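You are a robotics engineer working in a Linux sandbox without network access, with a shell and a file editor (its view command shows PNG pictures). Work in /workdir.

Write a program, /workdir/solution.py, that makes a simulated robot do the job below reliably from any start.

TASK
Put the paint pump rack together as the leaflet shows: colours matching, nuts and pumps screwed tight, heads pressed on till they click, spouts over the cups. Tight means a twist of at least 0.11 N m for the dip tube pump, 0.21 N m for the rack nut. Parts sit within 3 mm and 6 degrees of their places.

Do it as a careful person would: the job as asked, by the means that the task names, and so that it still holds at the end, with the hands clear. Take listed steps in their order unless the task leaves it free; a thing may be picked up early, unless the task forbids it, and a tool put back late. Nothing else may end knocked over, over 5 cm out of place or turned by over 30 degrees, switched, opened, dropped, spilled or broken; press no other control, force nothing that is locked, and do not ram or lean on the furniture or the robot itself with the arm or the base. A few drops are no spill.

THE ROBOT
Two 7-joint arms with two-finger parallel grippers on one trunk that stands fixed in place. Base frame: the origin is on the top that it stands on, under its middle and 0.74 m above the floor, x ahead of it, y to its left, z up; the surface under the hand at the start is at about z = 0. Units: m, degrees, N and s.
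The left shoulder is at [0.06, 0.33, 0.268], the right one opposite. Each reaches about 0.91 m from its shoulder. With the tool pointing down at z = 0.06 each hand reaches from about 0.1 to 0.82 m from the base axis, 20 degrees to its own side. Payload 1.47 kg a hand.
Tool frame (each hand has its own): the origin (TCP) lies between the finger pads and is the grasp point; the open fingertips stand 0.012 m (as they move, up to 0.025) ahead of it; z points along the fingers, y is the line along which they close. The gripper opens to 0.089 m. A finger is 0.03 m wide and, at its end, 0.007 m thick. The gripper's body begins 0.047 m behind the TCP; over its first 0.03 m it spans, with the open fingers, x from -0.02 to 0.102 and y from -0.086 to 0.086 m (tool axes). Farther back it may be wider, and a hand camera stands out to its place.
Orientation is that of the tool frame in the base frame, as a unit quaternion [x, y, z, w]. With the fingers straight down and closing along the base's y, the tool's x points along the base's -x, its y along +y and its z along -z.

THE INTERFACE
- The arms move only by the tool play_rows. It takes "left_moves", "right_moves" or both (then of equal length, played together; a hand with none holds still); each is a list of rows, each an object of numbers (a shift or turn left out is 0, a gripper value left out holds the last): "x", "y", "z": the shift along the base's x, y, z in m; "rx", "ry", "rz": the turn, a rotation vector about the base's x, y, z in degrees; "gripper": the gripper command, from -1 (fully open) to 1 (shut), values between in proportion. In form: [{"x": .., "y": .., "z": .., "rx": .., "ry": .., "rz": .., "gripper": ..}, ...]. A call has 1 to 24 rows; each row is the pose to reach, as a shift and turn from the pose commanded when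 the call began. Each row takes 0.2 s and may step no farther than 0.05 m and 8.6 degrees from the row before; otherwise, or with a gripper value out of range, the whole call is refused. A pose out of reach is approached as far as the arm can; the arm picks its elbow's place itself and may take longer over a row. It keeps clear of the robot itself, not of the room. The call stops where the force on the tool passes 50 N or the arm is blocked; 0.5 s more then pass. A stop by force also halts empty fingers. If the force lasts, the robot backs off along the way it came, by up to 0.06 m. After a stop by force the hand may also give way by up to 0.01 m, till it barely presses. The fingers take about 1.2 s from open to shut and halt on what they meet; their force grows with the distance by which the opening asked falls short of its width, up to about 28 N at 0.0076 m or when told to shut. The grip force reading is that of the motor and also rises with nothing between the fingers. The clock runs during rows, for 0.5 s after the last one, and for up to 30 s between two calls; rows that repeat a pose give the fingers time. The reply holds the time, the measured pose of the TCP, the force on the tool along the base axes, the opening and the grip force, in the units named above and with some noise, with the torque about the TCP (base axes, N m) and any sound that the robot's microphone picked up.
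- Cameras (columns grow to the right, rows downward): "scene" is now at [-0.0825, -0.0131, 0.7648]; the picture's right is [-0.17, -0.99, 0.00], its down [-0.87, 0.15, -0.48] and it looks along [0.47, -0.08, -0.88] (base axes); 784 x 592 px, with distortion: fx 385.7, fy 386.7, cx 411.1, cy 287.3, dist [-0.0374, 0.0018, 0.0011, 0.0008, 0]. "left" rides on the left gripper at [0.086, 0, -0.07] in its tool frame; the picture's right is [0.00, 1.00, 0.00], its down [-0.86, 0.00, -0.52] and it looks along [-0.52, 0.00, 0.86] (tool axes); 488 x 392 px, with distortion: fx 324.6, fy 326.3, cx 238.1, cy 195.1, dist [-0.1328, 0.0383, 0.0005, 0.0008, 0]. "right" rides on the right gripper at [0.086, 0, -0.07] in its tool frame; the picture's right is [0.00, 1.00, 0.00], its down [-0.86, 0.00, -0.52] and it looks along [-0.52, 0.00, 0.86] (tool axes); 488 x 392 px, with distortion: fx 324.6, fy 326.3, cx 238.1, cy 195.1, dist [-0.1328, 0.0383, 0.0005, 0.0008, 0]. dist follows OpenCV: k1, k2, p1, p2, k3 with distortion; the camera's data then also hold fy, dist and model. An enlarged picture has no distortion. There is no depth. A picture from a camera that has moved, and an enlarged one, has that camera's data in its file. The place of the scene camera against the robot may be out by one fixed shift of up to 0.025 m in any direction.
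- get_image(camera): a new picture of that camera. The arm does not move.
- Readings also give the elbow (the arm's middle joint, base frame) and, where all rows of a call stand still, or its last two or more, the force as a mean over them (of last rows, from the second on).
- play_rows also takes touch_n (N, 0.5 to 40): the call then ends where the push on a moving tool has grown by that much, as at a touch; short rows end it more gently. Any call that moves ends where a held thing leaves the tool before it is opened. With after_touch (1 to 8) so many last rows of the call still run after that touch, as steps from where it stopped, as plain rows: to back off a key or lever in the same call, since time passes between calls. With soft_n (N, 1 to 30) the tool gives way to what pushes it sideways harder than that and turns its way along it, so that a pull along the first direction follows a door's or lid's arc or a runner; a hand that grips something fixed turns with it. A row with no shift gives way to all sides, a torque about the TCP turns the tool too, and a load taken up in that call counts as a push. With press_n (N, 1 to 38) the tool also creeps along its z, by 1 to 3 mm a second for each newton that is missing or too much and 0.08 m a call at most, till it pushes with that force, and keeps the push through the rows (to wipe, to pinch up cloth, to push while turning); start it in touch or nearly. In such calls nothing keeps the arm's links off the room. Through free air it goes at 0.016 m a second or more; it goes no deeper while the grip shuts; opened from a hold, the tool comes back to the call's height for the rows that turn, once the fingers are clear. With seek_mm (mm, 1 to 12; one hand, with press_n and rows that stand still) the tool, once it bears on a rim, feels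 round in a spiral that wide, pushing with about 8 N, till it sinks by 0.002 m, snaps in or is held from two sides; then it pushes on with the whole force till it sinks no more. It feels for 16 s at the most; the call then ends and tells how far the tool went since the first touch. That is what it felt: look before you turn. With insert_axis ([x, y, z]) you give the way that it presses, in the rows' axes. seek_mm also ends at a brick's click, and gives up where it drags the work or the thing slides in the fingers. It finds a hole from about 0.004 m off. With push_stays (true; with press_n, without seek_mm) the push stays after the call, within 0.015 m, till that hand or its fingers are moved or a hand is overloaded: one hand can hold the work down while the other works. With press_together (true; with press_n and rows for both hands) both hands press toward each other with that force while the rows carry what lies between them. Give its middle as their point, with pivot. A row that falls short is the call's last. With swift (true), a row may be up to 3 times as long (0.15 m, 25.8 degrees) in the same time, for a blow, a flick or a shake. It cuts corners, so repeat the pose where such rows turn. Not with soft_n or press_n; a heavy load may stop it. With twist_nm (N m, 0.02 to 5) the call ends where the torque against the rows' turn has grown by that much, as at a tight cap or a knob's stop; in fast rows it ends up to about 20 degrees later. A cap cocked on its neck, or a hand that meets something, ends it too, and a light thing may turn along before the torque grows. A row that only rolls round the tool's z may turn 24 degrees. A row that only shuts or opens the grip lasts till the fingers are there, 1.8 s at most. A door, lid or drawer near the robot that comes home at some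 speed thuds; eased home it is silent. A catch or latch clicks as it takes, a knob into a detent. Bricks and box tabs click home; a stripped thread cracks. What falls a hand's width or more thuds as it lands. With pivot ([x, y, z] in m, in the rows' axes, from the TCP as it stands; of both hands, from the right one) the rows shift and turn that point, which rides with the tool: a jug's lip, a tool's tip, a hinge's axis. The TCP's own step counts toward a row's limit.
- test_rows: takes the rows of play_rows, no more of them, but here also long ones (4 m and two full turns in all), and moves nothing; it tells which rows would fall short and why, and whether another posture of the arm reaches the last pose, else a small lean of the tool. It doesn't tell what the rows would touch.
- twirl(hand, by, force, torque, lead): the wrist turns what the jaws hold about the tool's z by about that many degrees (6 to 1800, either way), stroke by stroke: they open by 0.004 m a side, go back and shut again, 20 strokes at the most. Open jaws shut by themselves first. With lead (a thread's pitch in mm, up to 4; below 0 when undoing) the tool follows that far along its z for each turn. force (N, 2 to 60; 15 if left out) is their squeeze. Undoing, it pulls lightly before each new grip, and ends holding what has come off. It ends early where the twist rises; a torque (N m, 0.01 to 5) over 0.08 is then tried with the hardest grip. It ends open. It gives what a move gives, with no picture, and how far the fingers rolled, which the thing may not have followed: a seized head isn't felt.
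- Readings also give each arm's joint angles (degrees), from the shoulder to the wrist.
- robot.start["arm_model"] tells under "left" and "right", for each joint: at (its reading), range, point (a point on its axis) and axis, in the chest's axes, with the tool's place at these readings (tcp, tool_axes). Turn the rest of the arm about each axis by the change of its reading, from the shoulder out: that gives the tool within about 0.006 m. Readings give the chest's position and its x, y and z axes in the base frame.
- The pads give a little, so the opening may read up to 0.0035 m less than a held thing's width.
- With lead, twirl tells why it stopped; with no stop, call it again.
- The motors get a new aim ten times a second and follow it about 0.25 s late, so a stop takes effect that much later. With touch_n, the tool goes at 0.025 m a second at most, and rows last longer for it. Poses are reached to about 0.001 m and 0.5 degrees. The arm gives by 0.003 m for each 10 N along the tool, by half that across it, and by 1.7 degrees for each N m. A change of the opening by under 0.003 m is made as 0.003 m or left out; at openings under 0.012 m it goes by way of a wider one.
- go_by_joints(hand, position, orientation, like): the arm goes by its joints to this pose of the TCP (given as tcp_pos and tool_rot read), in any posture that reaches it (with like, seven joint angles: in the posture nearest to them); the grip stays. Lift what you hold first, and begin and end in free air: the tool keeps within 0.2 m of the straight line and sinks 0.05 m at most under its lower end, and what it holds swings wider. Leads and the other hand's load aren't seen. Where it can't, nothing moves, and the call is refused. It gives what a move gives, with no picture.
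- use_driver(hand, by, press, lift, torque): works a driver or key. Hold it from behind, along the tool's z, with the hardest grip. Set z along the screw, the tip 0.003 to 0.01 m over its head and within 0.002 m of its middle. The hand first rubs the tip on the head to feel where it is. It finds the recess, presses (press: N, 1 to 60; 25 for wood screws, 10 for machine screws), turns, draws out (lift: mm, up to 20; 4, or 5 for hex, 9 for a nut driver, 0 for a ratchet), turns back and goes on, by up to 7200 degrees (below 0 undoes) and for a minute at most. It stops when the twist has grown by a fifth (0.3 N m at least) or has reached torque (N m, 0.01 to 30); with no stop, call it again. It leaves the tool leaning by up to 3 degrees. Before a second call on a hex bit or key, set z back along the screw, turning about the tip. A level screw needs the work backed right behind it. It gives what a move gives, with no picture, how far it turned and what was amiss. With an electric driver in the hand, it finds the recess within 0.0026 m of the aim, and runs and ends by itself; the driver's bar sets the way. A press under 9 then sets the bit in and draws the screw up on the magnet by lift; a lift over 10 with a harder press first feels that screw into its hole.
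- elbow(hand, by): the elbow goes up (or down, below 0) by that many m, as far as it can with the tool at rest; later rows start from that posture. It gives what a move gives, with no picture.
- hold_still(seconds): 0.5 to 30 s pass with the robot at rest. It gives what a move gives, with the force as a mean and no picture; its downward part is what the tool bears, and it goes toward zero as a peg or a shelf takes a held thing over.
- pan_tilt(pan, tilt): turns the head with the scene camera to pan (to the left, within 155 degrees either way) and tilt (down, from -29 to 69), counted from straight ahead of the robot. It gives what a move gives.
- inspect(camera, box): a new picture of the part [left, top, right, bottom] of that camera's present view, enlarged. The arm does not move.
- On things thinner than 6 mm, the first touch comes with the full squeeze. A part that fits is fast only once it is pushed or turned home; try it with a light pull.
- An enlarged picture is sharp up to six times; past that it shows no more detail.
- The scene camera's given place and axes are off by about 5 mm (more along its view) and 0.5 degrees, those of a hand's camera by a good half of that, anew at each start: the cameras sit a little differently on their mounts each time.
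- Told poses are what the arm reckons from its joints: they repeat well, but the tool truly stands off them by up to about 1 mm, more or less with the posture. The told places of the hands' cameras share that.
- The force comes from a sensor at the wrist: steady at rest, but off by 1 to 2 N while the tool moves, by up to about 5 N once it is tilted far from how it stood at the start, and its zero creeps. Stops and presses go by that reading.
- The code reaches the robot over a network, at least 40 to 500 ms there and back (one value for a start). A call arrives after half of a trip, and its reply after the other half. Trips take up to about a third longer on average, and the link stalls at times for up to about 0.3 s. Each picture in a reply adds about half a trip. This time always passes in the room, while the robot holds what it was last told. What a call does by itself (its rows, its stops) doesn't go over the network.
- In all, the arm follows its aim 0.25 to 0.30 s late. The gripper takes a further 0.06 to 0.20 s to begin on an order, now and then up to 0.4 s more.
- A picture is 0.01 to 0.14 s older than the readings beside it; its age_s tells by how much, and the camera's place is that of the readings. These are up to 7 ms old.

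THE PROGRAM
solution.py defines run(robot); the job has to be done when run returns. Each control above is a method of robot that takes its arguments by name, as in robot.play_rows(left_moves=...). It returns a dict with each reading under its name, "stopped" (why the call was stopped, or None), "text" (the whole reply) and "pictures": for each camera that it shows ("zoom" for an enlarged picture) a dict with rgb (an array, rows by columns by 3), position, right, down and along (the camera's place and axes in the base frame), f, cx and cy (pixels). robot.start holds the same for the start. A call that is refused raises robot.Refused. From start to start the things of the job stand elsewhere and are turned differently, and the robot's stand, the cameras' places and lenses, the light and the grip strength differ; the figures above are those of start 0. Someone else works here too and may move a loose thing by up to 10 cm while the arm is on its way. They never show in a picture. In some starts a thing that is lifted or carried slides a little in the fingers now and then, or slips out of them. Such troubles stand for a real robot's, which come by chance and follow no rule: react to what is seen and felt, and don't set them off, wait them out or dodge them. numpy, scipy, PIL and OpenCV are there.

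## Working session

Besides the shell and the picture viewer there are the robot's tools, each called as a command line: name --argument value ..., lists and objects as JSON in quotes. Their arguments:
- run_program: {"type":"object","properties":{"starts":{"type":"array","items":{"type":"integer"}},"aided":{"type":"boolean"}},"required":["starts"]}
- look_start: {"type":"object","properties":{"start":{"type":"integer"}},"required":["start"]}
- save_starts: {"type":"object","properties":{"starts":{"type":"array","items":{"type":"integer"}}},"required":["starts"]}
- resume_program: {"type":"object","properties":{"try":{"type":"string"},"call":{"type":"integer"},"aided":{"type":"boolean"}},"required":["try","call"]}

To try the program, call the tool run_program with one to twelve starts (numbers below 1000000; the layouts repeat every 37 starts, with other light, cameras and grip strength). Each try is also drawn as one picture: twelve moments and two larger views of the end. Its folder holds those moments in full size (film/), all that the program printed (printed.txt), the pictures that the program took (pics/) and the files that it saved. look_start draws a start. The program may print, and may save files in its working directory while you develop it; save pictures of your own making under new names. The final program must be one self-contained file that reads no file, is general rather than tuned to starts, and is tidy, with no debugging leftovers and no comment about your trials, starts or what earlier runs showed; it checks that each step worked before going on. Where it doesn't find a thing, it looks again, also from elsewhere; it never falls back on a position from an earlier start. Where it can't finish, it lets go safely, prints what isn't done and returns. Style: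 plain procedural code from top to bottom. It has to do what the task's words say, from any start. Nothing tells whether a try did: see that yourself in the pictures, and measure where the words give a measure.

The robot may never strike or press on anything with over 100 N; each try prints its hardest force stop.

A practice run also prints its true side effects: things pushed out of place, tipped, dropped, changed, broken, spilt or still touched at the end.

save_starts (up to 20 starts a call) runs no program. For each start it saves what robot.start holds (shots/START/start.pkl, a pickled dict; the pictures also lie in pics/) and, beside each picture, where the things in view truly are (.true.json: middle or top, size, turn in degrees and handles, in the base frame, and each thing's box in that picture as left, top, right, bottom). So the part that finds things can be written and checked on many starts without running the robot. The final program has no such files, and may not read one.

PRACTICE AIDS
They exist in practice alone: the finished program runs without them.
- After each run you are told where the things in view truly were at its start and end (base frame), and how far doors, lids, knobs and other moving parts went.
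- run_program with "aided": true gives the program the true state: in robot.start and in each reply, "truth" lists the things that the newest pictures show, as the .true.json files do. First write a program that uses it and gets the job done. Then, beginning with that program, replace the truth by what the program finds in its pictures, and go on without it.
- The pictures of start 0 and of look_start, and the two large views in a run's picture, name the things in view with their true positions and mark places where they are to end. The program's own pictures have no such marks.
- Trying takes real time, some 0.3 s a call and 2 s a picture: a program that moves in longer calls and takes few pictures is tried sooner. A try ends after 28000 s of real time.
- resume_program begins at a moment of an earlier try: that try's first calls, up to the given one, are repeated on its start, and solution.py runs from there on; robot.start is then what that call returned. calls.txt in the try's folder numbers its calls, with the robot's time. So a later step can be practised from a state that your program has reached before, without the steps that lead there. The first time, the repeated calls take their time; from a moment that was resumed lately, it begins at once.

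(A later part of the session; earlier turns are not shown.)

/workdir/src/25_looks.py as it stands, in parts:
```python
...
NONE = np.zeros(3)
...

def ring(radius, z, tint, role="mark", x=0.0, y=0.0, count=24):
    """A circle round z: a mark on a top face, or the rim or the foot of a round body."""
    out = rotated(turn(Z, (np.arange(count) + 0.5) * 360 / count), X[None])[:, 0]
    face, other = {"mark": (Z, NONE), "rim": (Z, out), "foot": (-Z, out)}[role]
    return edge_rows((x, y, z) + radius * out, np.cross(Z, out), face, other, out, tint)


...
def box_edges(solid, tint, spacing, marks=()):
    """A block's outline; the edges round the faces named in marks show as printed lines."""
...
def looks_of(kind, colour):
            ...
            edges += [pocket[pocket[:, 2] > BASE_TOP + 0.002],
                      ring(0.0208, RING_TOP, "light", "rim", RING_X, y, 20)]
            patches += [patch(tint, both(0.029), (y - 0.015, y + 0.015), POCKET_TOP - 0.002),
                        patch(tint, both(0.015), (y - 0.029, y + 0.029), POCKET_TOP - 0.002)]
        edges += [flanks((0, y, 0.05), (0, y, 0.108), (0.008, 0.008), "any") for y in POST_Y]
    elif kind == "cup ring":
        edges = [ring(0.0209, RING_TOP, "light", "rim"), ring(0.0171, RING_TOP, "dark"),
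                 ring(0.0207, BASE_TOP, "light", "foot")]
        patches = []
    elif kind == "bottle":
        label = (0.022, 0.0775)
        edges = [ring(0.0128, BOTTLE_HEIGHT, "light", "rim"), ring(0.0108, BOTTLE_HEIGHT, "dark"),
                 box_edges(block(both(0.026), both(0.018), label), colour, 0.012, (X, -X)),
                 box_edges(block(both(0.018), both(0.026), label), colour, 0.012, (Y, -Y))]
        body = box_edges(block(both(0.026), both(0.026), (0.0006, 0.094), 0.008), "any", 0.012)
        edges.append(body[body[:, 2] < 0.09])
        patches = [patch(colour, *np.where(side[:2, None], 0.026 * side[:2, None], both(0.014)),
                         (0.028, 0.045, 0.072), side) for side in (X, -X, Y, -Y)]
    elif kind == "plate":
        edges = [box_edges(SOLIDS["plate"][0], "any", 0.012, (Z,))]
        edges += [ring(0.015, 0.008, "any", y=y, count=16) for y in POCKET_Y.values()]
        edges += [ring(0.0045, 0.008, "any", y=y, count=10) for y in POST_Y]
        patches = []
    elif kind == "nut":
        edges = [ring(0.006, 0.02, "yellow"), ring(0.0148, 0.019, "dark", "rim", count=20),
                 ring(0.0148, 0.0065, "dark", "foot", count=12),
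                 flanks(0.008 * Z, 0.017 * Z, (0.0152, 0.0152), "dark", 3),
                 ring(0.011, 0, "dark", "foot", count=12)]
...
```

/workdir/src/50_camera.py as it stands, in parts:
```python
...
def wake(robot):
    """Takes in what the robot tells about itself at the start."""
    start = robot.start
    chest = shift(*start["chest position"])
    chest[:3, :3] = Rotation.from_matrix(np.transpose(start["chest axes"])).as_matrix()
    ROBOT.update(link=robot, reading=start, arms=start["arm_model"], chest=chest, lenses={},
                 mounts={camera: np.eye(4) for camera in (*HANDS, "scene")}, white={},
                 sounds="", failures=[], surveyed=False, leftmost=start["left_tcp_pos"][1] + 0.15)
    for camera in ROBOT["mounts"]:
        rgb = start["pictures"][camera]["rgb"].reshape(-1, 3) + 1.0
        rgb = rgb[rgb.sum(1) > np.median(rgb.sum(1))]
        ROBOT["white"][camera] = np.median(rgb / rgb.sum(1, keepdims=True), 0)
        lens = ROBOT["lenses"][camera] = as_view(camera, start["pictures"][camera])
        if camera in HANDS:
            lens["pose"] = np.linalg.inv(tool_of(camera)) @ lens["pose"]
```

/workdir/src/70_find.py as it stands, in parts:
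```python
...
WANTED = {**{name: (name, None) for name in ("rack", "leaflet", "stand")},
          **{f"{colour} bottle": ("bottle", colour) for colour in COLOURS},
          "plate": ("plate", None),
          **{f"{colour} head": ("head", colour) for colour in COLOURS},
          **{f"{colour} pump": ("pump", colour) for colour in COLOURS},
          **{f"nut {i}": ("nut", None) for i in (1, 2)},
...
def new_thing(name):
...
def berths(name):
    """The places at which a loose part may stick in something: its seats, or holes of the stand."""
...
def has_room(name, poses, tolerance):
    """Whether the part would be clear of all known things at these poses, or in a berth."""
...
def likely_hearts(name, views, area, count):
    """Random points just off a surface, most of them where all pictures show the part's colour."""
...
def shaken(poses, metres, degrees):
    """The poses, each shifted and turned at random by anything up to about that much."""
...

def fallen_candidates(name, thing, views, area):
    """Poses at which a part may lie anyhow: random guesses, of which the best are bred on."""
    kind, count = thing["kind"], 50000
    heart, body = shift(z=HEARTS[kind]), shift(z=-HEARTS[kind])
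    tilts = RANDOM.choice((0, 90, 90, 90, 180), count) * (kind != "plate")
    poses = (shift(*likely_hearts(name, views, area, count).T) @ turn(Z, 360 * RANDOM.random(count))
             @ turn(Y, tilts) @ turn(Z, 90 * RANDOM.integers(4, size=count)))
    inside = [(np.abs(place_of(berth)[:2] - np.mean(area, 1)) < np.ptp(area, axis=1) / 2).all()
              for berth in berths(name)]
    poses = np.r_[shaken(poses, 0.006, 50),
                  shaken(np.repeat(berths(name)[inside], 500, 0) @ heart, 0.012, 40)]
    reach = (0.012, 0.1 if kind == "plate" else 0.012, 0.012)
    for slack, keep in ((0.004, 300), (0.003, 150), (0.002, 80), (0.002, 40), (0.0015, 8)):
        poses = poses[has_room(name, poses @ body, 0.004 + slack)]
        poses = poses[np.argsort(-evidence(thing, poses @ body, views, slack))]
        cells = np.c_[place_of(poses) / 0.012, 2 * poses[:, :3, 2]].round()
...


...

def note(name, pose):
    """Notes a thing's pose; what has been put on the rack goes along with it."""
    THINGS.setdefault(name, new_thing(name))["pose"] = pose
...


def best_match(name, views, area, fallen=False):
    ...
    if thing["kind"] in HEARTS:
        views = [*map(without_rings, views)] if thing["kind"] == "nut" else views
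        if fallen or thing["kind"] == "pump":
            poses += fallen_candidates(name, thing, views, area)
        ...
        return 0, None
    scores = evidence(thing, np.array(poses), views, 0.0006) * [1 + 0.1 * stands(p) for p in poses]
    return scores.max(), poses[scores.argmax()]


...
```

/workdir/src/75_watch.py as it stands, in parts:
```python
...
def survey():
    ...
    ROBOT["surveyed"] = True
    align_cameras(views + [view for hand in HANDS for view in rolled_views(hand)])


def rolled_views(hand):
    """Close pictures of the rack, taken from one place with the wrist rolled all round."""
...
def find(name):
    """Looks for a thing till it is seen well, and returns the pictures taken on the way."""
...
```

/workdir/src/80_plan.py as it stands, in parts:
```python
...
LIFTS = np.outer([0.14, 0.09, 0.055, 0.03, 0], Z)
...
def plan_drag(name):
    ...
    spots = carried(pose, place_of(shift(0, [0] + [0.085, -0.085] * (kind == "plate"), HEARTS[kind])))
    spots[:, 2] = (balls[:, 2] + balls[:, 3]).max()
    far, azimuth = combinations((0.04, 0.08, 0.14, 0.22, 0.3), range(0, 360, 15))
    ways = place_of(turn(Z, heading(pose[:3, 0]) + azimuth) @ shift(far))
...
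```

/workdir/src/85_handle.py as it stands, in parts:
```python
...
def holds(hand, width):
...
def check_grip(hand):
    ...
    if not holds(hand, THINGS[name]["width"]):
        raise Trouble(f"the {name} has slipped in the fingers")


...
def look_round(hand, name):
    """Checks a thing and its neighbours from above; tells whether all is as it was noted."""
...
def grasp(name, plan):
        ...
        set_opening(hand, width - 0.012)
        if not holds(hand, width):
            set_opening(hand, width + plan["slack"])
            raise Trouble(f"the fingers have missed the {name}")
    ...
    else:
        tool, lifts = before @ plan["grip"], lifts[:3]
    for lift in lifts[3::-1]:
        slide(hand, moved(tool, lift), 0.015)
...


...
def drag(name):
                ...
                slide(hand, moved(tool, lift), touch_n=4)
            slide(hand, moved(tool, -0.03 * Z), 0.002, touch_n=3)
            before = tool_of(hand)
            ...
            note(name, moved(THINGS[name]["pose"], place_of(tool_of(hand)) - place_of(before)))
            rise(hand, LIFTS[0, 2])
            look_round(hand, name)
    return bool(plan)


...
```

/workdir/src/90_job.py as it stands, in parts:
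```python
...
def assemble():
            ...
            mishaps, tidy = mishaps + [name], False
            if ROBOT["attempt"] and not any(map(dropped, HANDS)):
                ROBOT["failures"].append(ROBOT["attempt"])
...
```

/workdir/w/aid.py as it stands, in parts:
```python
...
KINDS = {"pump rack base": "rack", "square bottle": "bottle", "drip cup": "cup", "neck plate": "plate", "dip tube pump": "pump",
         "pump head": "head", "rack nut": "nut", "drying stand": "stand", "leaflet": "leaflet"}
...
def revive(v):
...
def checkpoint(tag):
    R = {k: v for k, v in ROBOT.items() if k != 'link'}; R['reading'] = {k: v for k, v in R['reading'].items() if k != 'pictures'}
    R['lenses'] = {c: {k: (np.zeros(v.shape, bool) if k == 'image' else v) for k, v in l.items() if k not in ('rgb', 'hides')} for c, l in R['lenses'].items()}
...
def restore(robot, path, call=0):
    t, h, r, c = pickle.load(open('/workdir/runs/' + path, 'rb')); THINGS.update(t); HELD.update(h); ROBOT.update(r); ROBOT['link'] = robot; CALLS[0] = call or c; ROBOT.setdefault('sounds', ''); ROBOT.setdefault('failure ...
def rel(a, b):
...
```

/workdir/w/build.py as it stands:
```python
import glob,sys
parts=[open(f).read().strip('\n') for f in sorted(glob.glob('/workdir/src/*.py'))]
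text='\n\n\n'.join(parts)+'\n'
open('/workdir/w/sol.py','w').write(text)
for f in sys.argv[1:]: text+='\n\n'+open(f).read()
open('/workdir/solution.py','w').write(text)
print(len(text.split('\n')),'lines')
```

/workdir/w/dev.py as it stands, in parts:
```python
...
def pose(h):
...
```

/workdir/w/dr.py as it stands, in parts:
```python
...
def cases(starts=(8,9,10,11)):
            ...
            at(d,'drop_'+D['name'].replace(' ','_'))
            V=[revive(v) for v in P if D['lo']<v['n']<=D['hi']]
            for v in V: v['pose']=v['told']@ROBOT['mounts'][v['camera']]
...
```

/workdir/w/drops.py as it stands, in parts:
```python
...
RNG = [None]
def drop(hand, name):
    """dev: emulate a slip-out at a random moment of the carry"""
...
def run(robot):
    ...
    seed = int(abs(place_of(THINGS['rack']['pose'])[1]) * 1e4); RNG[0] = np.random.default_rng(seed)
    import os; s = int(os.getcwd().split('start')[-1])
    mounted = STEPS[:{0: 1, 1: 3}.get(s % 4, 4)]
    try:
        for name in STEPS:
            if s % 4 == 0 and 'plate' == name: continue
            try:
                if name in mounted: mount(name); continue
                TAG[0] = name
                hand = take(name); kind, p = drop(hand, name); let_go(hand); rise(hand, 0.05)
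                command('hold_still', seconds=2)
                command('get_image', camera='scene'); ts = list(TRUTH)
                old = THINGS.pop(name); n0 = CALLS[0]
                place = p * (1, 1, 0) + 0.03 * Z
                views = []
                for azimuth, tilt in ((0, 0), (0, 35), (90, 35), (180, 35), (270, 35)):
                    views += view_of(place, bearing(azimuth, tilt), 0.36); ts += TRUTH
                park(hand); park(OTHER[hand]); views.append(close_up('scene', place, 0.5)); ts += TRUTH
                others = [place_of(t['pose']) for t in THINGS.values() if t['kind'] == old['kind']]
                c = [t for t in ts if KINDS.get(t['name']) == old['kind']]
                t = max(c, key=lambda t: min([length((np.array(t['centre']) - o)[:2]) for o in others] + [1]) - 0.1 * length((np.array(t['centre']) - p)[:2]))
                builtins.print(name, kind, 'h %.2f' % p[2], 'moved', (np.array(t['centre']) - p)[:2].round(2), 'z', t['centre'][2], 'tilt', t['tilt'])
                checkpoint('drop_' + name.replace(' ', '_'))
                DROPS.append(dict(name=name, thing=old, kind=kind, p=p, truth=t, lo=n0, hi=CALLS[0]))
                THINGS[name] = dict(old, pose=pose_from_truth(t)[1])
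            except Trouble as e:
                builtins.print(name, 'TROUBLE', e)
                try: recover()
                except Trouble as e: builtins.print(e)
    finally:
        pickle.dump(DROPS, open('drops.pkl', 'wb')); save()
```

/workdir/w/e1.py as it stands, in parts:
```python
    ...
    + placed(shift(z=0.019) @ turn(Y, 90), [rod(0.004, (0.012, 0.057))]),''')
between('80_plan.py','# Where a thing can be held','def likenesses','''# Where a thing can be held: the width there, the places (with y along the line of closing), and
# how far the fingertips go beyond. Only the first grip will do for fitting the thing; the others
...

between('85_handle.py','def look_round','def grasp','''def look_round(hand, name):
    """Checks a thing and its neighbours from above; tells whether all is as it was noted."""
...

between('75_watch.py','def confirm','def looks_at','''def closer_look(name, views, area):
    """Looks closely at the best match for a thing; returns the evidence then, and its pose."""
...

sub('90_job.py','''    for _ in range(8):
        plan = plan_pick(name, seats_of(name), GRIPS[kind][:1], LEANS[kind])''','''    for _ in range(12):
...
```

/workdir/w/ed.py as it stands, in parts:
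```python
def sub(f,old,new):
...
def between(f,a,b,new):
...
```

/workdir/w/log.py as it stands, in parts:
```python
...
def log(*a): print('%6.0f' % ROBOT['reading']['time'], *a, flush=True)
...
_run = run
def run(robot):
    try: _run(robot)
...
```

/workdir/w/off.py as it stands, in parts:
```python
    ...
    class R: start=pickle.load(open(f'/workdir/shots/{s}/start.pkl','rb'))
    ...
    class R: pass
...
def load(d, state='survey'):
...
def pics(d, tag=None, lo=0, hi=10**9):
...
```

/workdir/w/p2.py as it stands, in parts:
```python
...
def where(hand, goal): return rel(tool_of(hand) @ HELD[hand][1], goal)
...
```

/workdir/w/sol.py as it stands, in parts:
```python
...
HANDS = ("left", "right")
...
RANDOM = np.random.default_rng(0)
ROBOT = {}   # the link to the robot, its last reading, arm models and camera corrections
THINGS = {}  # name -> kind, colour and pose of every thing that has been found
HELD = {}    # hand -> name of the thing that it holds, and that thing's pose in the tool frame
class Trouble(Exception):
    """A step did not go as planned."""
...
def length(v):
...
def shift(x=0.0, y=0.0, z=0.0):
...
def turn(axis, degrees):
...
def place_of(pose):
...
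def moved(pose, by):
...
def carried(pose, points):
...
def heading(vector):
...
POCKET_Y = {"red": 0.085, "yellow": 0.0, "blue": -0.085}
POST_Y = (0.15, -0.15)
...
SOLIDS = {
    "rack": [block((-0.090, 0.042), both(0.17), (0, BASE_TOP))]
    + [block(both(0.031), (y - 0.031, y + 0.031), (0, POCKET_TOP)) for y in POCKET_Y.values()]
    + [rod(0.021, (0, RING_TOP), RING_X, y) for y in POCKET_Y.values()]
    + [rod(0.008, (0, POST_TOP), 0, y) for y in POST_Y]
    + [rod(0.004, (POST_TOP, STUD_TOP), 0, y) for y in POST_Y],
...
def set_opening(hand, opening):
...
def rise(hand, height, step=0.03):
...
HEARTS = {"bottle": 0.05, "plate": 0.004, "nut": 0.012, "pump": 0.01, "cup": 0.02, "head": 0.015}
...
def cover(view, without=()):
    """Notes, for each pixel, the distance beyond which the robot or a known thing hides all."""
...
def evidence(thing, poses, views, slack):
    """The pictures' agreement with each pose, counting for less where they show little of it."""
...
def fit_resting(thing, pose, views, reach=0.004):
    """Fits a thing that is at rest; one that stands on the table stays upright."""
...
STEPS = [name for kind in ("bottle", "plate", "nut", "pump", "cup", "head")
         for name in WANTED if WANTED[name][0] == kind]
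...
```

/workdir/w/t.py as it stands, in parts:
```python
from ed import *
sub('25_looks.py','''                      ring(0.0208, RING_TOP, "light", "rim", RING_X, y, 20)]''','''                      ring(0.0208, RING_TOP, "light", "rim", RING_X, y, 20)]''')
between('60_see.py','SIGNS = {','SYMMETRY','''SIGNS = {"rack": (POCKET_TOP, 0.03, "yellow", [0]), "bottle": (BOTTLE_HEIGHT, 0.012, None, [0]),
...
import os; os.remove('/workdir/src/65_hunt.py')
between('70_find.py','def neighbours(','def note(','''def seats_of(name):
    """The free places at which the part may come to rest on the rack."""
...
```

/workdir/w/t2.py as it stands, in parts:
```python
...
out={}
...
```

```bash
cd /workdir/w; cat > e2.py <<'EOF'
from ed import *
sub('25_looks.py','''a mark on a top face, or the rim or the foot of a round body."""''','''a mark on a face, or the rim or the foot of a round body."""''')
sub('25_looks.py','''{"mark": (Z, NONE), "rim"''','''{"top": (Z, NONE), "bottom": (-Z, NONE), "rim"''')
sub('25_looks.py','role="mark"','role="top"')
between('25_looks.py','''        edges = [box_edges(SOLIDS["plate"][0]''','''        patches = []''','''        edges = [box_edges(SOLIDS["plate"][0], "any", 0.012, (Z, -Z)),
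                 box_edges(SOLIDS["plate"][0], "any", 0.024, (X, -X))]
        for z, face in ((0.008, "top"), (0, "bottom")):
            edges += [ring(0.015, z, "any", face, y=y, count=16) for y in POCKET_Y.values()]
            edges += [ring(0.0045, z, "any", face, y=y, count=10) for y in POST_Y]
''')
between('70_find.py','def fallen_candidates','def note','''def backdrop_of(view):
    """The view with all loose parts blanked out."""
    cover(view, [name for name, thing in THINGS.items() if thing["kind"] in HEARTS])
    bare = view["hides"]
    cover(view)
    parts = cv2.dilate(np.uint8(view["hides"] < bare), np.ones((7, 7)))
    return dict(view, hides=np.where(parts, 0, bare))


def merits(name, poses, views, slack):
    """The evidence for each pose; for a part that has been handled, less what showed there before."""
    thing = THINGS.get(name) or new_thing(name)
    scores = evidence(thing, poses, views, slack)
    if name in ROBOT["handled"]:
        best = np.argsort(-scores)[:3000]
        scores[best] -= 0.6 * np.maximum(evidence(thing, poses[best], ROBOT["backdrop"], slack), 0)
    return scores


def fallen_candidates(name, views, area):
    """Poses at which a part may lie anyhow: random guesses, of which the best are bred on."""
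    kind, count = WANTED[name][0], 50000
    heart, body = shift(z=HEARTS[kind]), shift(z=-HEARTS[kind])
    yaws, rolls, reach = 360 * RANDOM.random(count), 90 * RANDOM.integers(4, size=count), 0.012
    if kind == "plate":
        yaws, rolls, reach = heading(THINGS["rack"]["pose"][:3, 0]), 0, np.array([0.012, 0.1, 0.012])
    poses = (shift(*likely_hearts(name, views, area, count).T) @ turn(Z, yaws)
             @ turn(Y, RANDOM.choice((0, 90, 90, 90, 180), count)) @ turn(Z, rolls))
    inside = [(np.abs(place_of(berth)[:2] - np.mean(area, 1)) < np.ptp(area, axis=1) / 2).all()
              for berth in berths(name)]
    poses = np.r_[shaken(poses, 0.006, 50),
                  shaken(np.repeat(berths(name)[inside], 500, 0) @ heart, 0.012, 40)]
    for slack, keep in ((0.004, 300), (0.003, 150), (0.002, 80), (0.002, 40), (0.0015, 8)):
        poses = poses[has_room(name, poses @ body, 0.004 + slack)]
        poses = poses[np.argsort(-merits(name, poses @ body, views, slack))]
        cells = np.c_[place_of(poses) / 0.012, 2 * poses[:, :3, 2]].round()
        best = poses[np.sort(np.unique(cells, axis=0, return_index=True)[1])[:keep]]
        poses = np.r_[best, shaken(np.repeat(best, 6000 // keep, 0), reach, 60)]
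    return [fit_resting(new_thing(name), pose, views, 0.003) for pose in best @ body]


''')
sub('70_find.py','''        views = [*map(without_rings, views)] if thing["kind"] == "nut" else views
''','')
sub('70_find.py','fallen_candidates(name, thing, views, area)','fallen_candidates(name, views, area)')
sub('70_find.py','scores = evidence(thing, np.array(poses), views, 0.0006) *','scores = merits(name, np.array(poses), views, 0.0006) *')
sub('75_watch.py','''for view in rolled_views(hand)])
''','''for view in rolled_views(hand)])
    ROBOT["backdrop"] = [backdrop_of(view) for view in views]
''')
sub('50_camera.py','''                 sounds="", failures=[], surveyed=False, leftmost''','''                 sounds="", failures=[], handled=set(), surveyed=False,
                 leftmost''')
between('85_handle.py','''        if not holds(hand, width):
            set_opening''','''    else:
        tool, lifts = before''','''        THINGS[name]["width"], HELD[hand] = width, (name, np.linalg.inv(plan["grip"]))
        check_grip(hand)
        ROBOT["handled"].add(name)
''')
sub('85_handle.py','has slipped in the fingers','is not between the fingers as it should be')
sub('90_job.py','if ROBOT["attempt"] and not any(map(dropped, HANDS)):','if ROBOT["attempt"]:')
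sub('80_plan.py','''    spots[:, 2] = (balls[:, 2] + balls[:, 3]).max()
''','''    near = length((balls[:, :3] - spots[:, None])[..., :2]) < 0.015
    spots[:, 2] = np.where(near, balls[:, 2] + balls[:, 3], 0).max(1)
''')
sub('85_handle.py','moved(tool, -0.03 * Z), 0.002','moved(tool, -0.007 * Z), 0.002')
sub('85_handle.py','''            rise(hand, LIFTS[0, 2])
            look_round(hand, name)
''','''            rise(hand, LIFTS[0, 2])
            find(name)
''')
s=open('aid.py').read()
s=s.replace("if k != 'link'}; R['reading']","if k not in ('link', 'backdrop')}; R['reading']")
s=s.replace("ROBOT.setdefault('failures', [])","ROBOT.setdefault('failures', []); ROBOT.setdefault('handled', set())")
s+='''
def load_backdrop(d):
    import glob
    now = dict(THINGS), dict(HELD)
    t, h, r, c = pickle.load(open(glob.glob(f'/workdir/runs/{d}/state_survey_*.pkl')[0], 'rb'))
    THINGS.clear(); HELD.clear(); THINGS.update(t)
    V = [revive(v) for v in pickle.load(open(f'/workdir/runs/{d}/pics.pkl', 'rb')) if v['n'] <= c][1:-8]
    for v in V: v['pose'] = v['told'] @ r['mounts'][v['camera']]
    ROBOT['backdrop'] = [backdrop_of(v) for v in V]
    THINGS.clear(); THINGS.update(now[0]); HELD.update(now[1])
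'''
open('aid.py','w').write(s)
s=open('dr.py').read()
s=s.replace("            V=[revive","            if ROBOT.get('bd')!=d: load_backdrop(d); ROBOT['bd']=d\n            ROBOT['handled']={D['name']}\n            V=[revive")
open('dr.py','w').write(s)
EOF
python3 e2.py; python3 build.py aid.py log.py; cp fallen_8.pkl fallen_8.bak; cp fallen_9.pkl fallen_9.bak
(timeout 570 python3 t2.py "(8,10)" > o1.txt 2>&1 &) ; timeout 570 python3 t2.py "(9,11)" > o2.txt 2>&1; sleep 5; cat o1.txt o2.txt
```

```text
2367 lines
8 nut 2 score 0.29 err 318.6 tilt 127/90 [ 0.442 -0.442  0.037] 8s
8 red pump score 0.40 err 1.3 tilt 14/13 [0.406 0.038 0.137] 10s
8 cup 2 score 0.54 err 1.1 tilt 84/84 [ 0.216 -0.054  0.015] 9s
8 yellow head score 0.51 err 8.2 tilt 31/55 [ 0.409 -0.045  0.033] 10s
10 nut 1 score 0.24 err 131.5 tilt 90/90 [0.374 0.052 0.09 ] 11s
10 red pump score 0.50 err 0.5 tilt 1/0 [0.413 0.179 0.132] 9s
10 cup 1 score 0.50 err 229.8 tilt 161/84 [0.412 0.106 0.177] 8s
10 cup 2 score 0.55 err 368.6 tilt 161/84 [0.399 0.094 0.179] 8s
10 blue head score 0.33 err 472.0 tilt 96/85 [ 0.449 -0.348  0.011] 6s
16
9 nut 1 score 0.45 err 1.5 tilt 85/90 [0.413 0.076 0.029] 10s
9 red pump score 0.40 err 0.4 tilt 1/0 [0.458 0.046 0.132] 10s
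9 blue pump score 0.39 err 1.3 tilt 0/0 [ 0.446 -0.125  0.133] 11s
11 yellow pump score 0.45 err 2.0 tilt 5/0 [ 0.378 -0.088  0.132] 10s
11 cup 1 score 0.52 err 0.3 tilt 84/84 [0.362 0.438 0.016] 6s
11 cup 2 score 0.48 err 1.0 tilt 178/180 [0.362 0.155 0.041] 9s
11 yellow head score 0.59 err 4.2 tilt 31/0 [ 0.327 -0.176  0.023] 8s
22
```

```bash
cd /workdir/w; python3 - <<'EOF'
s=open('drops.py').read()
s=s[:s.index('def run(robot)')]
s+='''
import os
START = int(os.getcwd().split('start')[-1]); RNG[0] = np.random.default_rng(START)
PLAN = START // 1000
LEFT = {1: {'red bottle': 1, 'yellow bottle': 1, 'blue bottle': 1, 'plate': 3}, 2: {'nut 1': 1, 'nut 2': 1, 'red pump': 1, 'blue pump': 1},
        3: {'cup 2': 1, 'cup 3': 1, 'red head': 1, 'yellow head': 1, 'blue head': 1}, 4: {'plate': 4}, 5: {'yellow bottle': 2, 'blue bottle': 3}}[PLAN]
LAST = {1: 'plate', 2: 'blue pump', 3: 'blue head', 4: 'plate', 5: 'blue bottle'}[PLAN]
STEPS[:] = STEPS[:STEPS.index(LAST) + 1]
_hover = hover
def hover(hand, name):
    if LEFT.get(name):
        LEFT[name] -= 1
        drop(hand, name); set_opening(hand, THINGS[name]['width'] - 0.012); ROBOT['attempt'] = None
        raise Trouble('dev drop')
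    return _hover(hand, name)
_find = find
def find(name):
    SEEN.clear()
    try: return _find(name)
    finally:
        k = WANTED[name][0]
        ts = {tuple(t['centre']): t for t in SEEN if KINDS.get(t['name']) == k}
        if ts and name in THINGS and k in CEN:
            c = carried(THINGS[name]['pose'], np.array([CEN[k]]))[0]
            t = min(ts.values(), key=lambda t: length(np.array(t['centre']) - c))
            log('  truth', name, 'err %.1f' % (1e3 * length(np.array(t['centre']) - c)), t['centre'], 'tilt', t['tilt'])
        elif ts: log('  truth', name, [(t['centre'], t['tilt']) for t in ts.values()])
CEN = {'bottle': (0, 0, .061), 'plate': (0, 0, .004), 'nut': (0, 0, .01), 'pump': (0, 0, -0.022), 'cup': (0, 0, .02), 'head': (.023, 0, .0137)}
SEEN = []
_command3 = command
def command(name, **kw):
    r = _command3(name, **kw)
    if 'truth' in r and name in ('get_image', 'inspect'): SEEN.extend(r['truth'])
    return r
'''
open('drops2.py','w').write(s)
EOF
python3 build.py aid.py log.py drops2.py; cat > story.sh <<'EOF'
#!/bin/bash
# story.sh run start...
r=$1; shift
for s in "$@"; do echo == $s; grep -E "DROP|found|truth|relay|drag|^[a-z].*: |seat |Not done|put together|survey missing \[.+\]|  ! |match" /workdir/runs/${r}_start$s/log.txt | grep -vE "relay.*None|heard: snap$" | sed -E 's/ cpu .*//; s/, .way., \[0.0, 0.0, 0.03\]//; s/ +/ /g; s/ seat ([a-z]+ ?[a-z0-9]*) .*/ SEAT \1/; s/; the commanded pose.*//; s/play_rows stopped //; s/the force on the tool changed by as much as was asked/touch/' | cut -c1-130; done
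EOF
chmod +x story.sh
```

```text
2425 lines
```

run_program --starts '[1012,1013,1014,1015]' --aided true

```text
start 1012: the program ran to its end; ended at 3883 s after 1579 calls; force stops 0; side effects: none; picture: runs/038_start1012/film.png
truly, at the start (base frame, m): pump rack base middle [0.424, 0.039, 0.066], turned -91.0 degrees; square bottle middle [0.555, 0.555, 0.061], turned 150.0 degrees; drip cup middle [0.322, 0.491, 0.02], turned 159.0 degrees; square bottle middle [0.365, 0.327, 0.061], turned -8.0 degrees; drip cup middle [0.185, 0.351, 0.02], turned 123.0 degrees; square bottle middle [0.242, 0.523, 0.061], turned -93.0 degrees; drip cup middle [0.572, 0.451, 0.02], turned -59.0 degrees; neck plate middle [0.171, 0.042, 0.004], turned 116.0 degrees; dip tube pump middle [0.531, -0.266, 0.019], turned -30.0 degrees; pump head middle [0.309, -0.316, 0.014], turned 5.0 degrees; dip tube pump middle [0.52, -0.384, 0.015], turned 101.0 degrees; pump head middle [0.301, -0.446, 0.014], turned -92.0 degrees; dip tube pump middle [0.374, -0.218, 0.019], turned 5.0 degrees; pump head middle [0.105, -0.19, 0.014], turned -174.0 degrees; rack nut middle [0.499, 0.391, 0.01], turned -68.0 degrees; rack nut middle [0.222, -0.157, 0.01], turned -138.0 degrees
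truly, at the end (base frame, m): pump rack base middle [0.424, 0.039, 0.066], turned -91.0 degrees; square bottle middle [0.45, 0.124, 0.078], turned 89.0 degrees; drip cup middle [0.322, 0.491, 0.02], turned 159.0 degrees; square bottle middle [0.454, 0.039, 0.081], turned 89.0 degrees; drip cup middle [0.185, 0.351, 0.02], turned 123.0 degrees; square bottle middle [0.448, -0.046, 0.078], turned 89.0 degrees; drip cup middle [0.577, 0.46, 0.02], turned -73.0 degrees; neck plate middle [0.463, 0.038, 0.138], turned 84.0 degrees; dip tube pump middle [0.531, -0.266, 0.019], turned -30.0 degrees; pump head middle [0.309, -0.316, 0.014], turned 5.0 degrees; dip tube pump middle [0.52, -0.384, 0.015], turned 101.0 degrees; pump head middle [0.301, -0.446, 0.014], turned -92.0 degrees; dip tube pump middle [0.374, -0.218, 0.019], turned 5.0 degrees; pump head middle [0.105, -0.19, 0.014], turned -174.0 degrees; rack nut middle [0.499, 0.391, 0.01], turned -68.0 degrees; rack nut middle [0.222, -0.157, 0.01], turned -138.0 degrees
red bottle: dev drop
yellow bottle: dev drop
blue bottle: dev drop
plate: dev drop
plate: dev drop
plate: dev drop
plate: there is no way to take hold of the plate
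plate: there is no way to take hold of the plate
plate: there is no way to take hold of the plate
Not done: plate.

start 1013: the program ran to its end; ended at 1932 s after 859 calls; force stops 0; side effects: pr plate was dropped, not set down; picture: runs/038_start1013/film.png
truly, at the start (base frame, m): pump rack base middle [0.362, 0.113, 0.066], turned -90.0 degrees; square bottle middle [0.412, 0.495, 0.061], turned -46.0 degrees; drip cup middle [0.285, 0.574, 0.02], turned 92.0 degrees; drip cup middle [0.419, 0.41, 0.02], turned 134.0 degrees; square bottle middle [0.181, 0.327, 0.061], turned 136.0 degrees; drip cup middle [0.323, 0.413, 0.02], turned 126.0 degrees; neck plate middle [0.219, 0.022, 0.004], turned -90.0 degrees; dip tube pump middle [0.579, -0.246, 0.019], turned 5.0 degrees; pump head middle [0.276, -0.251, 0.014], turned -115.0 degrees; dip tube pump middle [0.576, -0.333, 0.015], turned -48.0 degrees; pump head middle [0.1, 0.095, 0.014], turned 115.0 degrees; dip tube pump middle [0.349, -0.363, 0.015], turned -57.0 degrees; pump head middle [0.319, -0.158, 0.014], turned -19.0 degrees; rack nut middle [0.092, -0.063, 0.01], turned -111.0 degrees; drying stand middle [0.481, -0.25, 0.054], turned -108.0 degrees; leaflet middle [0.607, 0.155, 0.133], turned -86.0 degrees
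truly, at the end (base frame, m): pump rack base middle [0.362, 0.113, 0.066], turned -90.0 degrees; square bottle middle [0.387, 0.198, 0.078], turned 180.0 degrees; drip cup middle [0.285, 0.574, 0.02], turned 92.0 degrees; square bottle middle [0.386, 0.113, 0.078], turned 90.0 degrees; drip cup middle [0.419, 0.41, 0.02], turned 134.0 degrees; square bottle middle [0.386, 0.028, 0.078], turned 90.0 degrees; drip cup middle [0.323, 0.413, 0.02], turned 126.0 degrees; neck plate middle [0.386, 0.113, 0.118], turned -90.0 degrees; dip tube pump middle [0.579, -0.246, 0.019], turned 5.0 degrees; pump head middle [0.276, -0.251, 0.014], turned -115.0 degrees; dip tube pump middle [0.576, -0.333, 0.015], turned -48.0 degrees; pump head middle [0.1, 0.095, 0.014], turned 115.0 degrees; dip tube pump middle [0.349, -0.363, 0.015], turned -57.0 degrees; pump head middle [0.319, -0.158, 0.014], turned -19.0 degrees; rack nut middle [0.092, -0.063, 0.01], turned -111.0 degrees
red bottle: dev drop
yellow bottle: dev drop
blue bottle: dev drop
plate: dev drop
plate: dev drop
plate: dev drop
The rack is put together.

start 1014: the program ran to its end; ended at 1417 s after 629 calls; force stops 0; side effects: pr plate was dropped, not set down; picture: runs/038_start1014/film.png
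truly, at the start (base frame, m): pump rack base middle [0.414, -0.113, 0.066], turned -94.0 degrees; square bottle middle [0.247, 0.239, 0.061], turned 26.0 degrees; drip cup middle [0.469, 0.123, 0.02], turned -2.0 degrees; square bottle middle [0.52, 0.206, 0.061], turned -137.0 degrees; drip cup middle [0.195, -0.172, 0.02], turned -131.0 degrees; square bottle middle [0.27, 0.07, 0.061], turned 93.0 degrees; drip cup middle [0.168, 0.126, 0.02], turned -135.0 degrees; neck plate middle [0.27, -0.163, 0.004], turned -90.0 degrees; dip tube pump middle [0.112, -0.197, 0.015], turned -40.0 degrees; dip tube pump middle [0.542, -0.369, 0.015], turned 159.0 degrees; pump head middle [0.343, -0.391, 0.014], turned 19.0 degrees; dip tube pump middle [0.447, -0.557, 0.015], turned -71.0 degrees; pump head middle [0.343, -0.588, 0.014], turned 56.0 degrees; rack nut middle [0.162, 0.001, 0.01], turned -82.0 degrees; rack nut middle [0.122, -0.1, 0.01], turned -91.0 degrees; leaflet middle [0.627, -0.1, 0.133], turned -84.0 degrees
truly, at the end (base frame, m): pump rack base middle [0.414, -0.113, 0.066], turned -94.0 degrees; square bottle middle [0.444, -0.03, 0.078], turned 176.0 degrees; drip cup middle [0.469, 0.123, 0.02], turned -2.0 degrees; square bottle middle [0.439, -0.114, 0.078], turned -4.0 degrees; drip cup middle [0.195, -0.172, 0.02], turned -131.0 degrees; square bottle middle [0.433, -0.2, 0.078], turned 86.0 degrees; drip cup middle [0.168, 0.126, 0.02], turned -135.0 degrees; neck plate middle [0.439, -0.115, 0.118], turned -94.0 degrees; dip tube pump middle [0.112, -0.197, 0.015], turned -40.0 degrees; pump head middle [0.2, -0.45, 0.014], turned 153.0 degrees; dip tube pump middle [0.542, -0.369, 0.015], turned 159.0 degrees; pump head middle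 [0.343, -0.391, 0.014], turned 19.0 degrees; dip tube pump middle [0.447, -0.557, 0.015], turned -71.0 degrees; pump head middle [0.343, -0.588, 0.014], turned 56.0 degrees; rack nut middle [0.162, 0.001, 0.01], turned -82.0 degrees; rack nut middle [0.122, -0.1, 0.01], turned -91.0 degrees
red bottle: dev drop
yellow bottle: dev drop
blue bottle: dev drop
plate: dev drop
plate: dev drop
plate: dev drop
The rack is put together.

start 1015: the program ran to its end; ended at 1006 s after 525 calls; force stops 0; side effects: none; picture: runs/038_start1015/film.png
truly, at the start (base frame, m): pump rack base middle [0.41, 0.05, 0.066], turned -93.0 degrees; square bottle middle [0.555, 0.281, 0.061], turned 109.0 degrees; drip cup middle [0.367, 0.366, 0.02], turned -24.0 degrees; square bottle middle [0.468, 0.369, 0.061], turned 56.0 degrees; drip cup middle [0.197, 0.274, 0.02], turned 83.0 degrees; square bottle middle [0.331, 0.518, 0.061], turned -16.0 degrees; drip cup middle [0.102, 0.087, 0.02], turned 9.0 degrees; neck plate middle [0.29, 0.117, 0.004], turned -92.0 degrees; dip tube pump middle [0.216, -0.322, 0.019], turned 123.0 degrees; pump head middle [0.33, -0.317, 0.014], turned 180.0 degrees; dip tube pump middle [0.471, -0.338, 0.019], turned -173.0 degrees; pump head middle [0.197, -0.103, 0.014], turned 78.0 degrees; dip tube pump middle [0.252, 0.009, 0.018], turned 30.0 degrees; pump head middle [0.561, -0.272, 0.014], turned 84.0 degrees; rack nut middle [0.204, 0.045, 0.01], turned -148.0 degrees; rack nut middle [0.177, -0.18, 0.01], turned 133.0 degrees
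truly, at the end (base frame, m): pump rack base middle [0.41, 0.05, 0.066], turned -93.0 degrees; square bottle middle [0.438, 0.133, 0.078], turned 87.0 degrees; drip cup middle [0.367, 0.366, 0.02], turned -24.0 degrees; square bottle middle [0.435, 0.048, 0.078], turned 177.0 degrees; drip cup middle [0.197, 0.274, 0.02], turned 83.0 degrees; square bottle middle [0.43, -0.036, 0.078], turned -94.0 degrees; drip cup middle [0.102, 0.087, 0.02], turned 9.0 degrees; neck plate middle [0.29, 0.117, 0.004], turned -92.0 degrees; dip tube pump middle [0.216, -0.322, 0.019], turned 123.0 degrees; pump head middle [0.33, -0.317, 0.014], turned 180.0 degrees; dip tube pump middle [0.471, -0.338, 0.019], turned -173.0 degrees; pump head middle [0.197, -0.103, 0.014], turned 78.0 degrees; dip tube pump middle [0.525, 0.398, 0.019], turned 90.0 degrees; pump head middle [0.561, -0.272, 0.014], turned 84.0 degrees; rack nut middle [0.203, 0.046, 0.01], turned -149.0 degrees; rack nut middle [0.177, -0.18, 0.01], turned 133.0 degrees
red bottle: dev drop
yellow bottle: dev drop
blue bottle: dev drop
blue bottle: the blue bottle is not between the fingers as it should be
plate: the blue pump cannot be put there as it is held
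plate: the blue pump cannot be put there as it is held
plate: the blue pump cannot be put there as it is held
plate: the blue pump cannot be put there as it is held
plate: the blue pump cannot be put there as it is held
plate: the blue pump cannot be put there as it is held
Not done: plate.
```

```bash
cd /workdir; w/story.sh 038 1013 1014 | grep -v "match"
```

```text
== 1013
 194 DROP red bottle descent [0.386 0.198 0.08 ] [-0. -0. -0.02]
red bottle: dev drop
 251 found red bottle [0.386 0.197 0.017] [-0. -0. 1.]
 251 truth red bottle err 0.8 [0.386, 0.198, 0.078] tilt 0
 306 SEAT red bottle
 337 DROP yellow bottle descent [0.387 0.112 0.111] [-0. -0. -0.02]
yellow bottle: dev drop
 711 found yellow bottle [0.39 0.107 0.025] [-0.04 0.43 0.9 ]
 711 truth yellow bottle err 4.2 [0.386, 0.135, 0.083] tilt 29
 793 SEAT yellow bottle
 820 ! play_rows right hand out of reach, approached as far as the arm can: row 1 (row 1: the arm would meet the robot's body; sho
 833 DROP blue bottle descent [0.386 0.026 0.092] [-0. -0. -0.02]
blue bottle: dev drop
 1223 found blue bottle [0.385 0.021 0.024] [0.03 0.43 0.9 ]
 1223 truth blue bottle err 4.9 [0.386, 0.049, 0.083] tilt 31
 1320 SEAT blue bottle
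 1346 ! play_rows heard: thud
 1346 DROP plate travel [0.314 0.053 0.2 ] [0.06 0.04 0.03]
plate: dev drop
 1402 found plate [0.326 0.062 0.025] [-0.03 0. 1. ]
 1402 truth plate err 0.5 [0.326, 0.062, 0.029] tilt 0
 1402 drag plate ('left', array([-0.135, -0.038, 0. ]))
 1515 found plate [0.259 0.061 0. ] [ 0. -0. 1.]
 1515 truth plate err 0.7 [0.259, 0.06, 0.004] tilt 0
 1515 drag plate ('left', array([-0.067, -0.043, 0. ]))
 1553 ! in row 2 (left hand): touch
 1628 found plate [0.225 0.045 0. ] [-0. -0. 1.]
 1628 truth plate err 0.9 [0.224, 0.044, 0.004] tilt 0
 1668 ! play_rows heard: thud
 1668 DROP plate travel [0.304 0.059 0.193] [0.03 0.01 0.02]
plate: dev drop
 1742 found plate [0.235 0.058 0. ] [-0. -0. 1.]
 1742 truth plate err 0.8 [0.235, 0.057, 0.004] tilt 180
 1785 ! play_rows heard: thud
 1785 DROP plate descent [0.386 0.112 0.234] [-0. -0. -0.02]
plate: dev drop
 1846 found plate [0.386 0.113 0.114] [ 0. -0. 1.]
 1846 truth plate err 1.2 [0.387, 0.114, 0.118] tilt 180
 1926 SEAT plate
The rack is put together.
== 1014
 190 ! play_rows heard: thud
 190 DROP red bottle travel [0.425 0.026 0.239] [ 0.03 -0.08 0.03]
red bottle: dev drop
 270 found red bottle [ 0.278 -0.026 0.034] [ 0.04 -1. -0.01]
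 270 truth red bottle err 1.6 [0.28, -0.086, 0.034] tilt 90
 342 SEAT red bottle
 381 ! play_rows heard: thud
 381 DROP yellow bottle travel [ 0.44 -0.117 0.234] [ 0. -0. -0.08]
yellow bottle: dev drop
 437 found yellow bottle [ 0.302 -0.18 0.034] [ 0.1 0.99 -0.05]
 437 truth yellow bottle err 1.5 [0.308, -0.121, 0.031] tilt 91
 437 plan yellow bottle relay z 0.000 tilt 0 ('right', 7.9, 0.014, 0.052, 'lean', 45, 'way', [0.0, 0.03, 0.03])
 550 SEAT yellow bottle
 582 DROP blue bottle descent [ 0.431 -0.2 0.122] [-0. -0. -0.02]
blue bottle: dev drop
 644 found blue bottle [ 0.433 -0.199 0.017] [ 0. -0. 1.]
 644 truth blue bottle err 1.1 [0.432, -0.2, 0.078] tilt 0
 699 SEAT blue bottle
 726 ! play_rows heard: thud
 726 DROP plate travel [ 0.392 -0.139 0.219] [0.04 0.02 0.03]
plate: dev drop
 732 ! play_rows left hand out of reach, approached as far as the arm can: row 12 (row 12: the arm is stretched; short by 0.011 m 
 781 found plate [ 0.374 -0.129 0.037] [ 0.24 -0.01 -0.97]
 781 truth plate err 1.3 [0.375, -0.13, 0.033] tilt 166
 781 drag plate ('right', array([-0.11 , 0.086, 0. ]))
 904 found plate [ 0.374 -0.129 0.037] [ 0.24 -0.01 -0.97]
 904 truth plate err 1.4 [0.375, -0.13, 0.033] tilt 166
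 904 drag plate ('right', array([-0.11 , 0.086, 0. ]))
 1018 found plate [ 0.374 -0.129 0.038] [ 0.25 -0.02 -0.97]
 1018 truth plate err 1.5 [0.375, -0.13, 0.033] tilt 166
 1018 drag plate ('right', array([-0.11 , 0.086, 0. ]))
 1136 found plate [ 0.376 -0.129 0.03 ] [-0.25 0.02 0.97]
 1136 truth plate err 1.5 [0.375, -0.13, 0.033] tilt 166
 1181 ! play_rows heard: thud
 1181 DROP plate travel [ 0.394 -0.106 0.214] [ 0.05 -0.01 0.04]
plate: dev drop
 1256 found plate [ 0.333 -0.108 0.017] [-0.17 -0.03 0.99]
 1256 truth plate err 0.9 [0.332, -0.109, 0.021] tilt 10
 1305 DROP plate travel [ 0.388 -0.118 0.205] [ 0.06 -0. 0.07]
plate: dev drop
 1357 found plate [ 0.255 -0.101 0. ] [-0.01 -0. 1. ]
 1357 truth plate err 0.9 [0.255, -0.102, 0.004] tilt 0
 1413 SEAT plate
The rack is put together.
```

```bash
cd /workdir; w/story.sh 038 1012 1015 | grep -v "match"
```

```text
== 1012
 188 ! play_rows heard: thud
 188 DROP red bottle travel [0.57 0.431 0.174] [-0. -0.08 0.02]
red bottle: dev drop
 242 found red bottle [0.554 0.332 0.026] [-0.6 -0.8 -0.01]
 242 truth red bottle err 1.8 [0.519, 0.284, 0.026] tilt 90
 242 plan red bottle relay z 0.000 tilt 0 ('left', 6.2, 0.014, 0.052, 'lean', 60)
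REFUSED go_by_joints it found no way there; nothing moved
REFUSED go_by_joints it found no way there; nothing moved
REFUSED go_by_joints it found no way there; nothing moved
REFUSED go_by_joints it found no way there; nothing moved
 346 SEAT red bottle
 379 ! play_rows heard: thud
 379 DROP yellow bottle travel [0.451 0.037 0.195] [-0. 0.01 -0.06]
yellow bottle: dev drop
 448 found yellow bottle [0.284 0.005 0.026] [ 0.17 0.98 -0.01]
 448 truth yellow bottle err 1.3 [0.295, 0.064, 0.026] tilt 90
 499 ! play_rows the left forearm leant on something, up to 6 N
 500 ! play_rows the left forearm leant on something, up to 19 N
 501 ! play_rows the left forearm leant on something, up to 11 N
REFUSED go_by_joints it found no way there; nothing moved
REFUSED go_by_joints it found no way there; nothing moved
REFUSED go_by_joints it found no way there; nothing moved
 529 SEAT yellow bottle
 556 DROP blue bottle lift [0.24 0.522 0.04 ] [0. 0. 0.05]
blue bottle: dev drop
 615 found blue bottle [0.218 0.505 0.033] [-0.74 -0.68 -0.02]
 615 truth blue bottle err 2.6 [0.175, 0.463, 0.033] tilt 90
 615 plan blue bottle relay z 0.000 tilt 0 ('left', 10.0, 0.007, 0.052, 'lean', 90, 'way', [0.0, 0.03, 0.03])
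 718 SEAT blue bottle
 752 ! play_rows heard: thud
 752 DROP plate descent [0.448 0.038 0.233] [-0. -0. -0.02]
plate: dev drop
 806 found plate [0.45 0.038 0.148] [-0.03 0.01 -1. ]
 806 truth plate err 1.6 [0.45, 0.037, 0.143] tilt 1
 806 drag plate ('left', array([-0.121, -0.07 , 0. ]))
 1211 found plate [0.493 0.038 0.083] [0.99 0.02 0.12]
 1211 truth plate err 73.6 [0.441, 0.039, 0.131] tilt 46
 1211 drag plate ('left', array([ 0.04, -0. , 0. ]))
 1253 drag plate ('left', array([-0.14 , 0.002, 0. ]))
 1669 found plate [0.506 0.026 0.072] [ 1. -0. -0.03]
 1669 truth plate err 91.2 [0.441, 0.039, 0.131] tilt 46
 1669 drag plate ('right', array([ 0.029, -0.027, 0. ]))
 2167 found plate [0.491 0.029 0.024] [ 1. -0.01 -0. ]
 2167 truth plate err 120.0 [0.441, 0.039, 0.131] tilt 46
 2167 drag plate ('right', array([ 0.038, -0.012, 0. ]))
 2195 drag plate ('left', array([-0.14 , 0.002, 0. ]))
 2649 found plate [0.506 0.048 0.071] [ 0.9 -0.02 -0.44]
 2649 truth plate err 93.3 [0.441, 0.039, 0.131] tilt 46
 2649 drag plate ('right', array([ 0.031, -0.025, 0. ]))
 2681 drag plate ('left', array([-0.068, -0.042, 0. ]))
REFUSED go_by_joints it found no way there; nothing moved
 3139 found plate [0.447 0.04 0.114] [-0.32 -0.07 0.95]
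 3139 truth plate err 14.2 [0.441, 0.039, 0.131] tilt 46
 3184 drag plate ('left', array([-0.14 , 0.002, 0. ]))
 3279 found plate [0.305 0.043 0. ] [-0. -0. 1.]
 3279 truth plate err 2.5 [0.307, 0.041, 0.004] tilt 0
 3318 ! play_rows heard: thud
 3318 DROP plate travel [0.354 0.032 0.178] [ 0.05 -0.01 0.04]
plate: dev drop
 3386 found plate [0.249 0.034 0. ] [ 0. -0. 1.]
 3386 truth plate err 0.7 [0.249, 0.033, 0.004] tilt 180
 3430 DROP plate descent [0.447 0.039 0.213] [-0. -0. -0.02]
plate: dev drop
 3800 found plate [ 0.782 -0.299 0.057] [0.93 0.04 0.37]
 3800 truth plate err 473.4 [0.463, 0.038, 0.138] tilt 150
 3834 drag plate None
plate: there is no way to take hold of the plate
 3850 ! play_rows right hand out of reach, approached as far as the arm can: row 10 (row 10: the arm is stretched; short by 0.012 
 3850 drag plate None
plate: there is no way to take hold of the plate
 3850 drag plate None
plate: there is no way to take hold of the plate
Not done: plate.
== 1015
 184 ! play_rows heard: thud
 184 DROP red bottle travel [0.559 0.279 0.2 ] [-0. 0. 0.04]
red bottle: dev drop
 236 found red bottle [0.559 0.279 0. ] [-0. 0. 1.]
 236 truth red bottle err 0.1 [0.559, 0.279, 0.061] tilt 0
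 286 SEAT red bottle
 311 ! play_rows heard: thud
 311 DROP yellow bottle lift [0.467 0.369 0.108] [0. 0. 0.05]
yellow bottle: dev drop
 348 found yellow bottle [0.557 0.406 0.025] [ 0.49 0.87 -0. ]
 348 truth yellow bottle err 1.3 [0.586, 0.459, 0.026] tilt 90
 348 plan yellow bottle relay z 0.000 tilt 0 ('left', 1.9, 0.014, 0.052, 'lean', 60)
 444 SEAT yellow bottle
 473 ! play_rows heard: thud
 473 DROP blue bottle travel [ 0.431 -0.04 0.193] [-0. 0. -0.05]
blue bottle: dev drop
 687 found blue bottle [ 0.276 -0.08 0.039] [ 0.43 0.9 -0.08]
 687 truth blue bottle err 0.9 [0.302, -0.026, 0.035] tilt 93
 687 plan blue bottle relay z 0.000 tilt 0 ('left', 8.0, 0.014, 0.052, 'lean', 90)
 746 ! play_rows heard: thud | stopped in row 2 (left hand): the held thing left the tool
blue bottle: the blue bottle is not between the fingers as it should be
 845 found blue bottle [0.197 0.457 0.025] [-0.63 0.78 -0.02]
 845 truth blue bottle err 1.6 [0.159, 0.504, 0.026] tilt 90
 855 plan blue bottle relay z 0.000 tilt 0 ('left', 1.6, 0.014, 0.052, 'lean', 60)
 948 SEAT blue bottle
 948 plan blue pump relay z 0.019 tilt 90 ('left', 4.3, 0.014, 0.016, 'lean', 90)
plate: the blue pump cannot be put there as it is held
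plate: the blue pump cannot be put there as it is held
plate: the blue pump cannot be put there as it is held
plate: the blue pump cannot be put there as it is held
plate: the blue pump cannot be put there as it is held
plate: the blue pump cannot be put there as it is held
Not done: plate.
```

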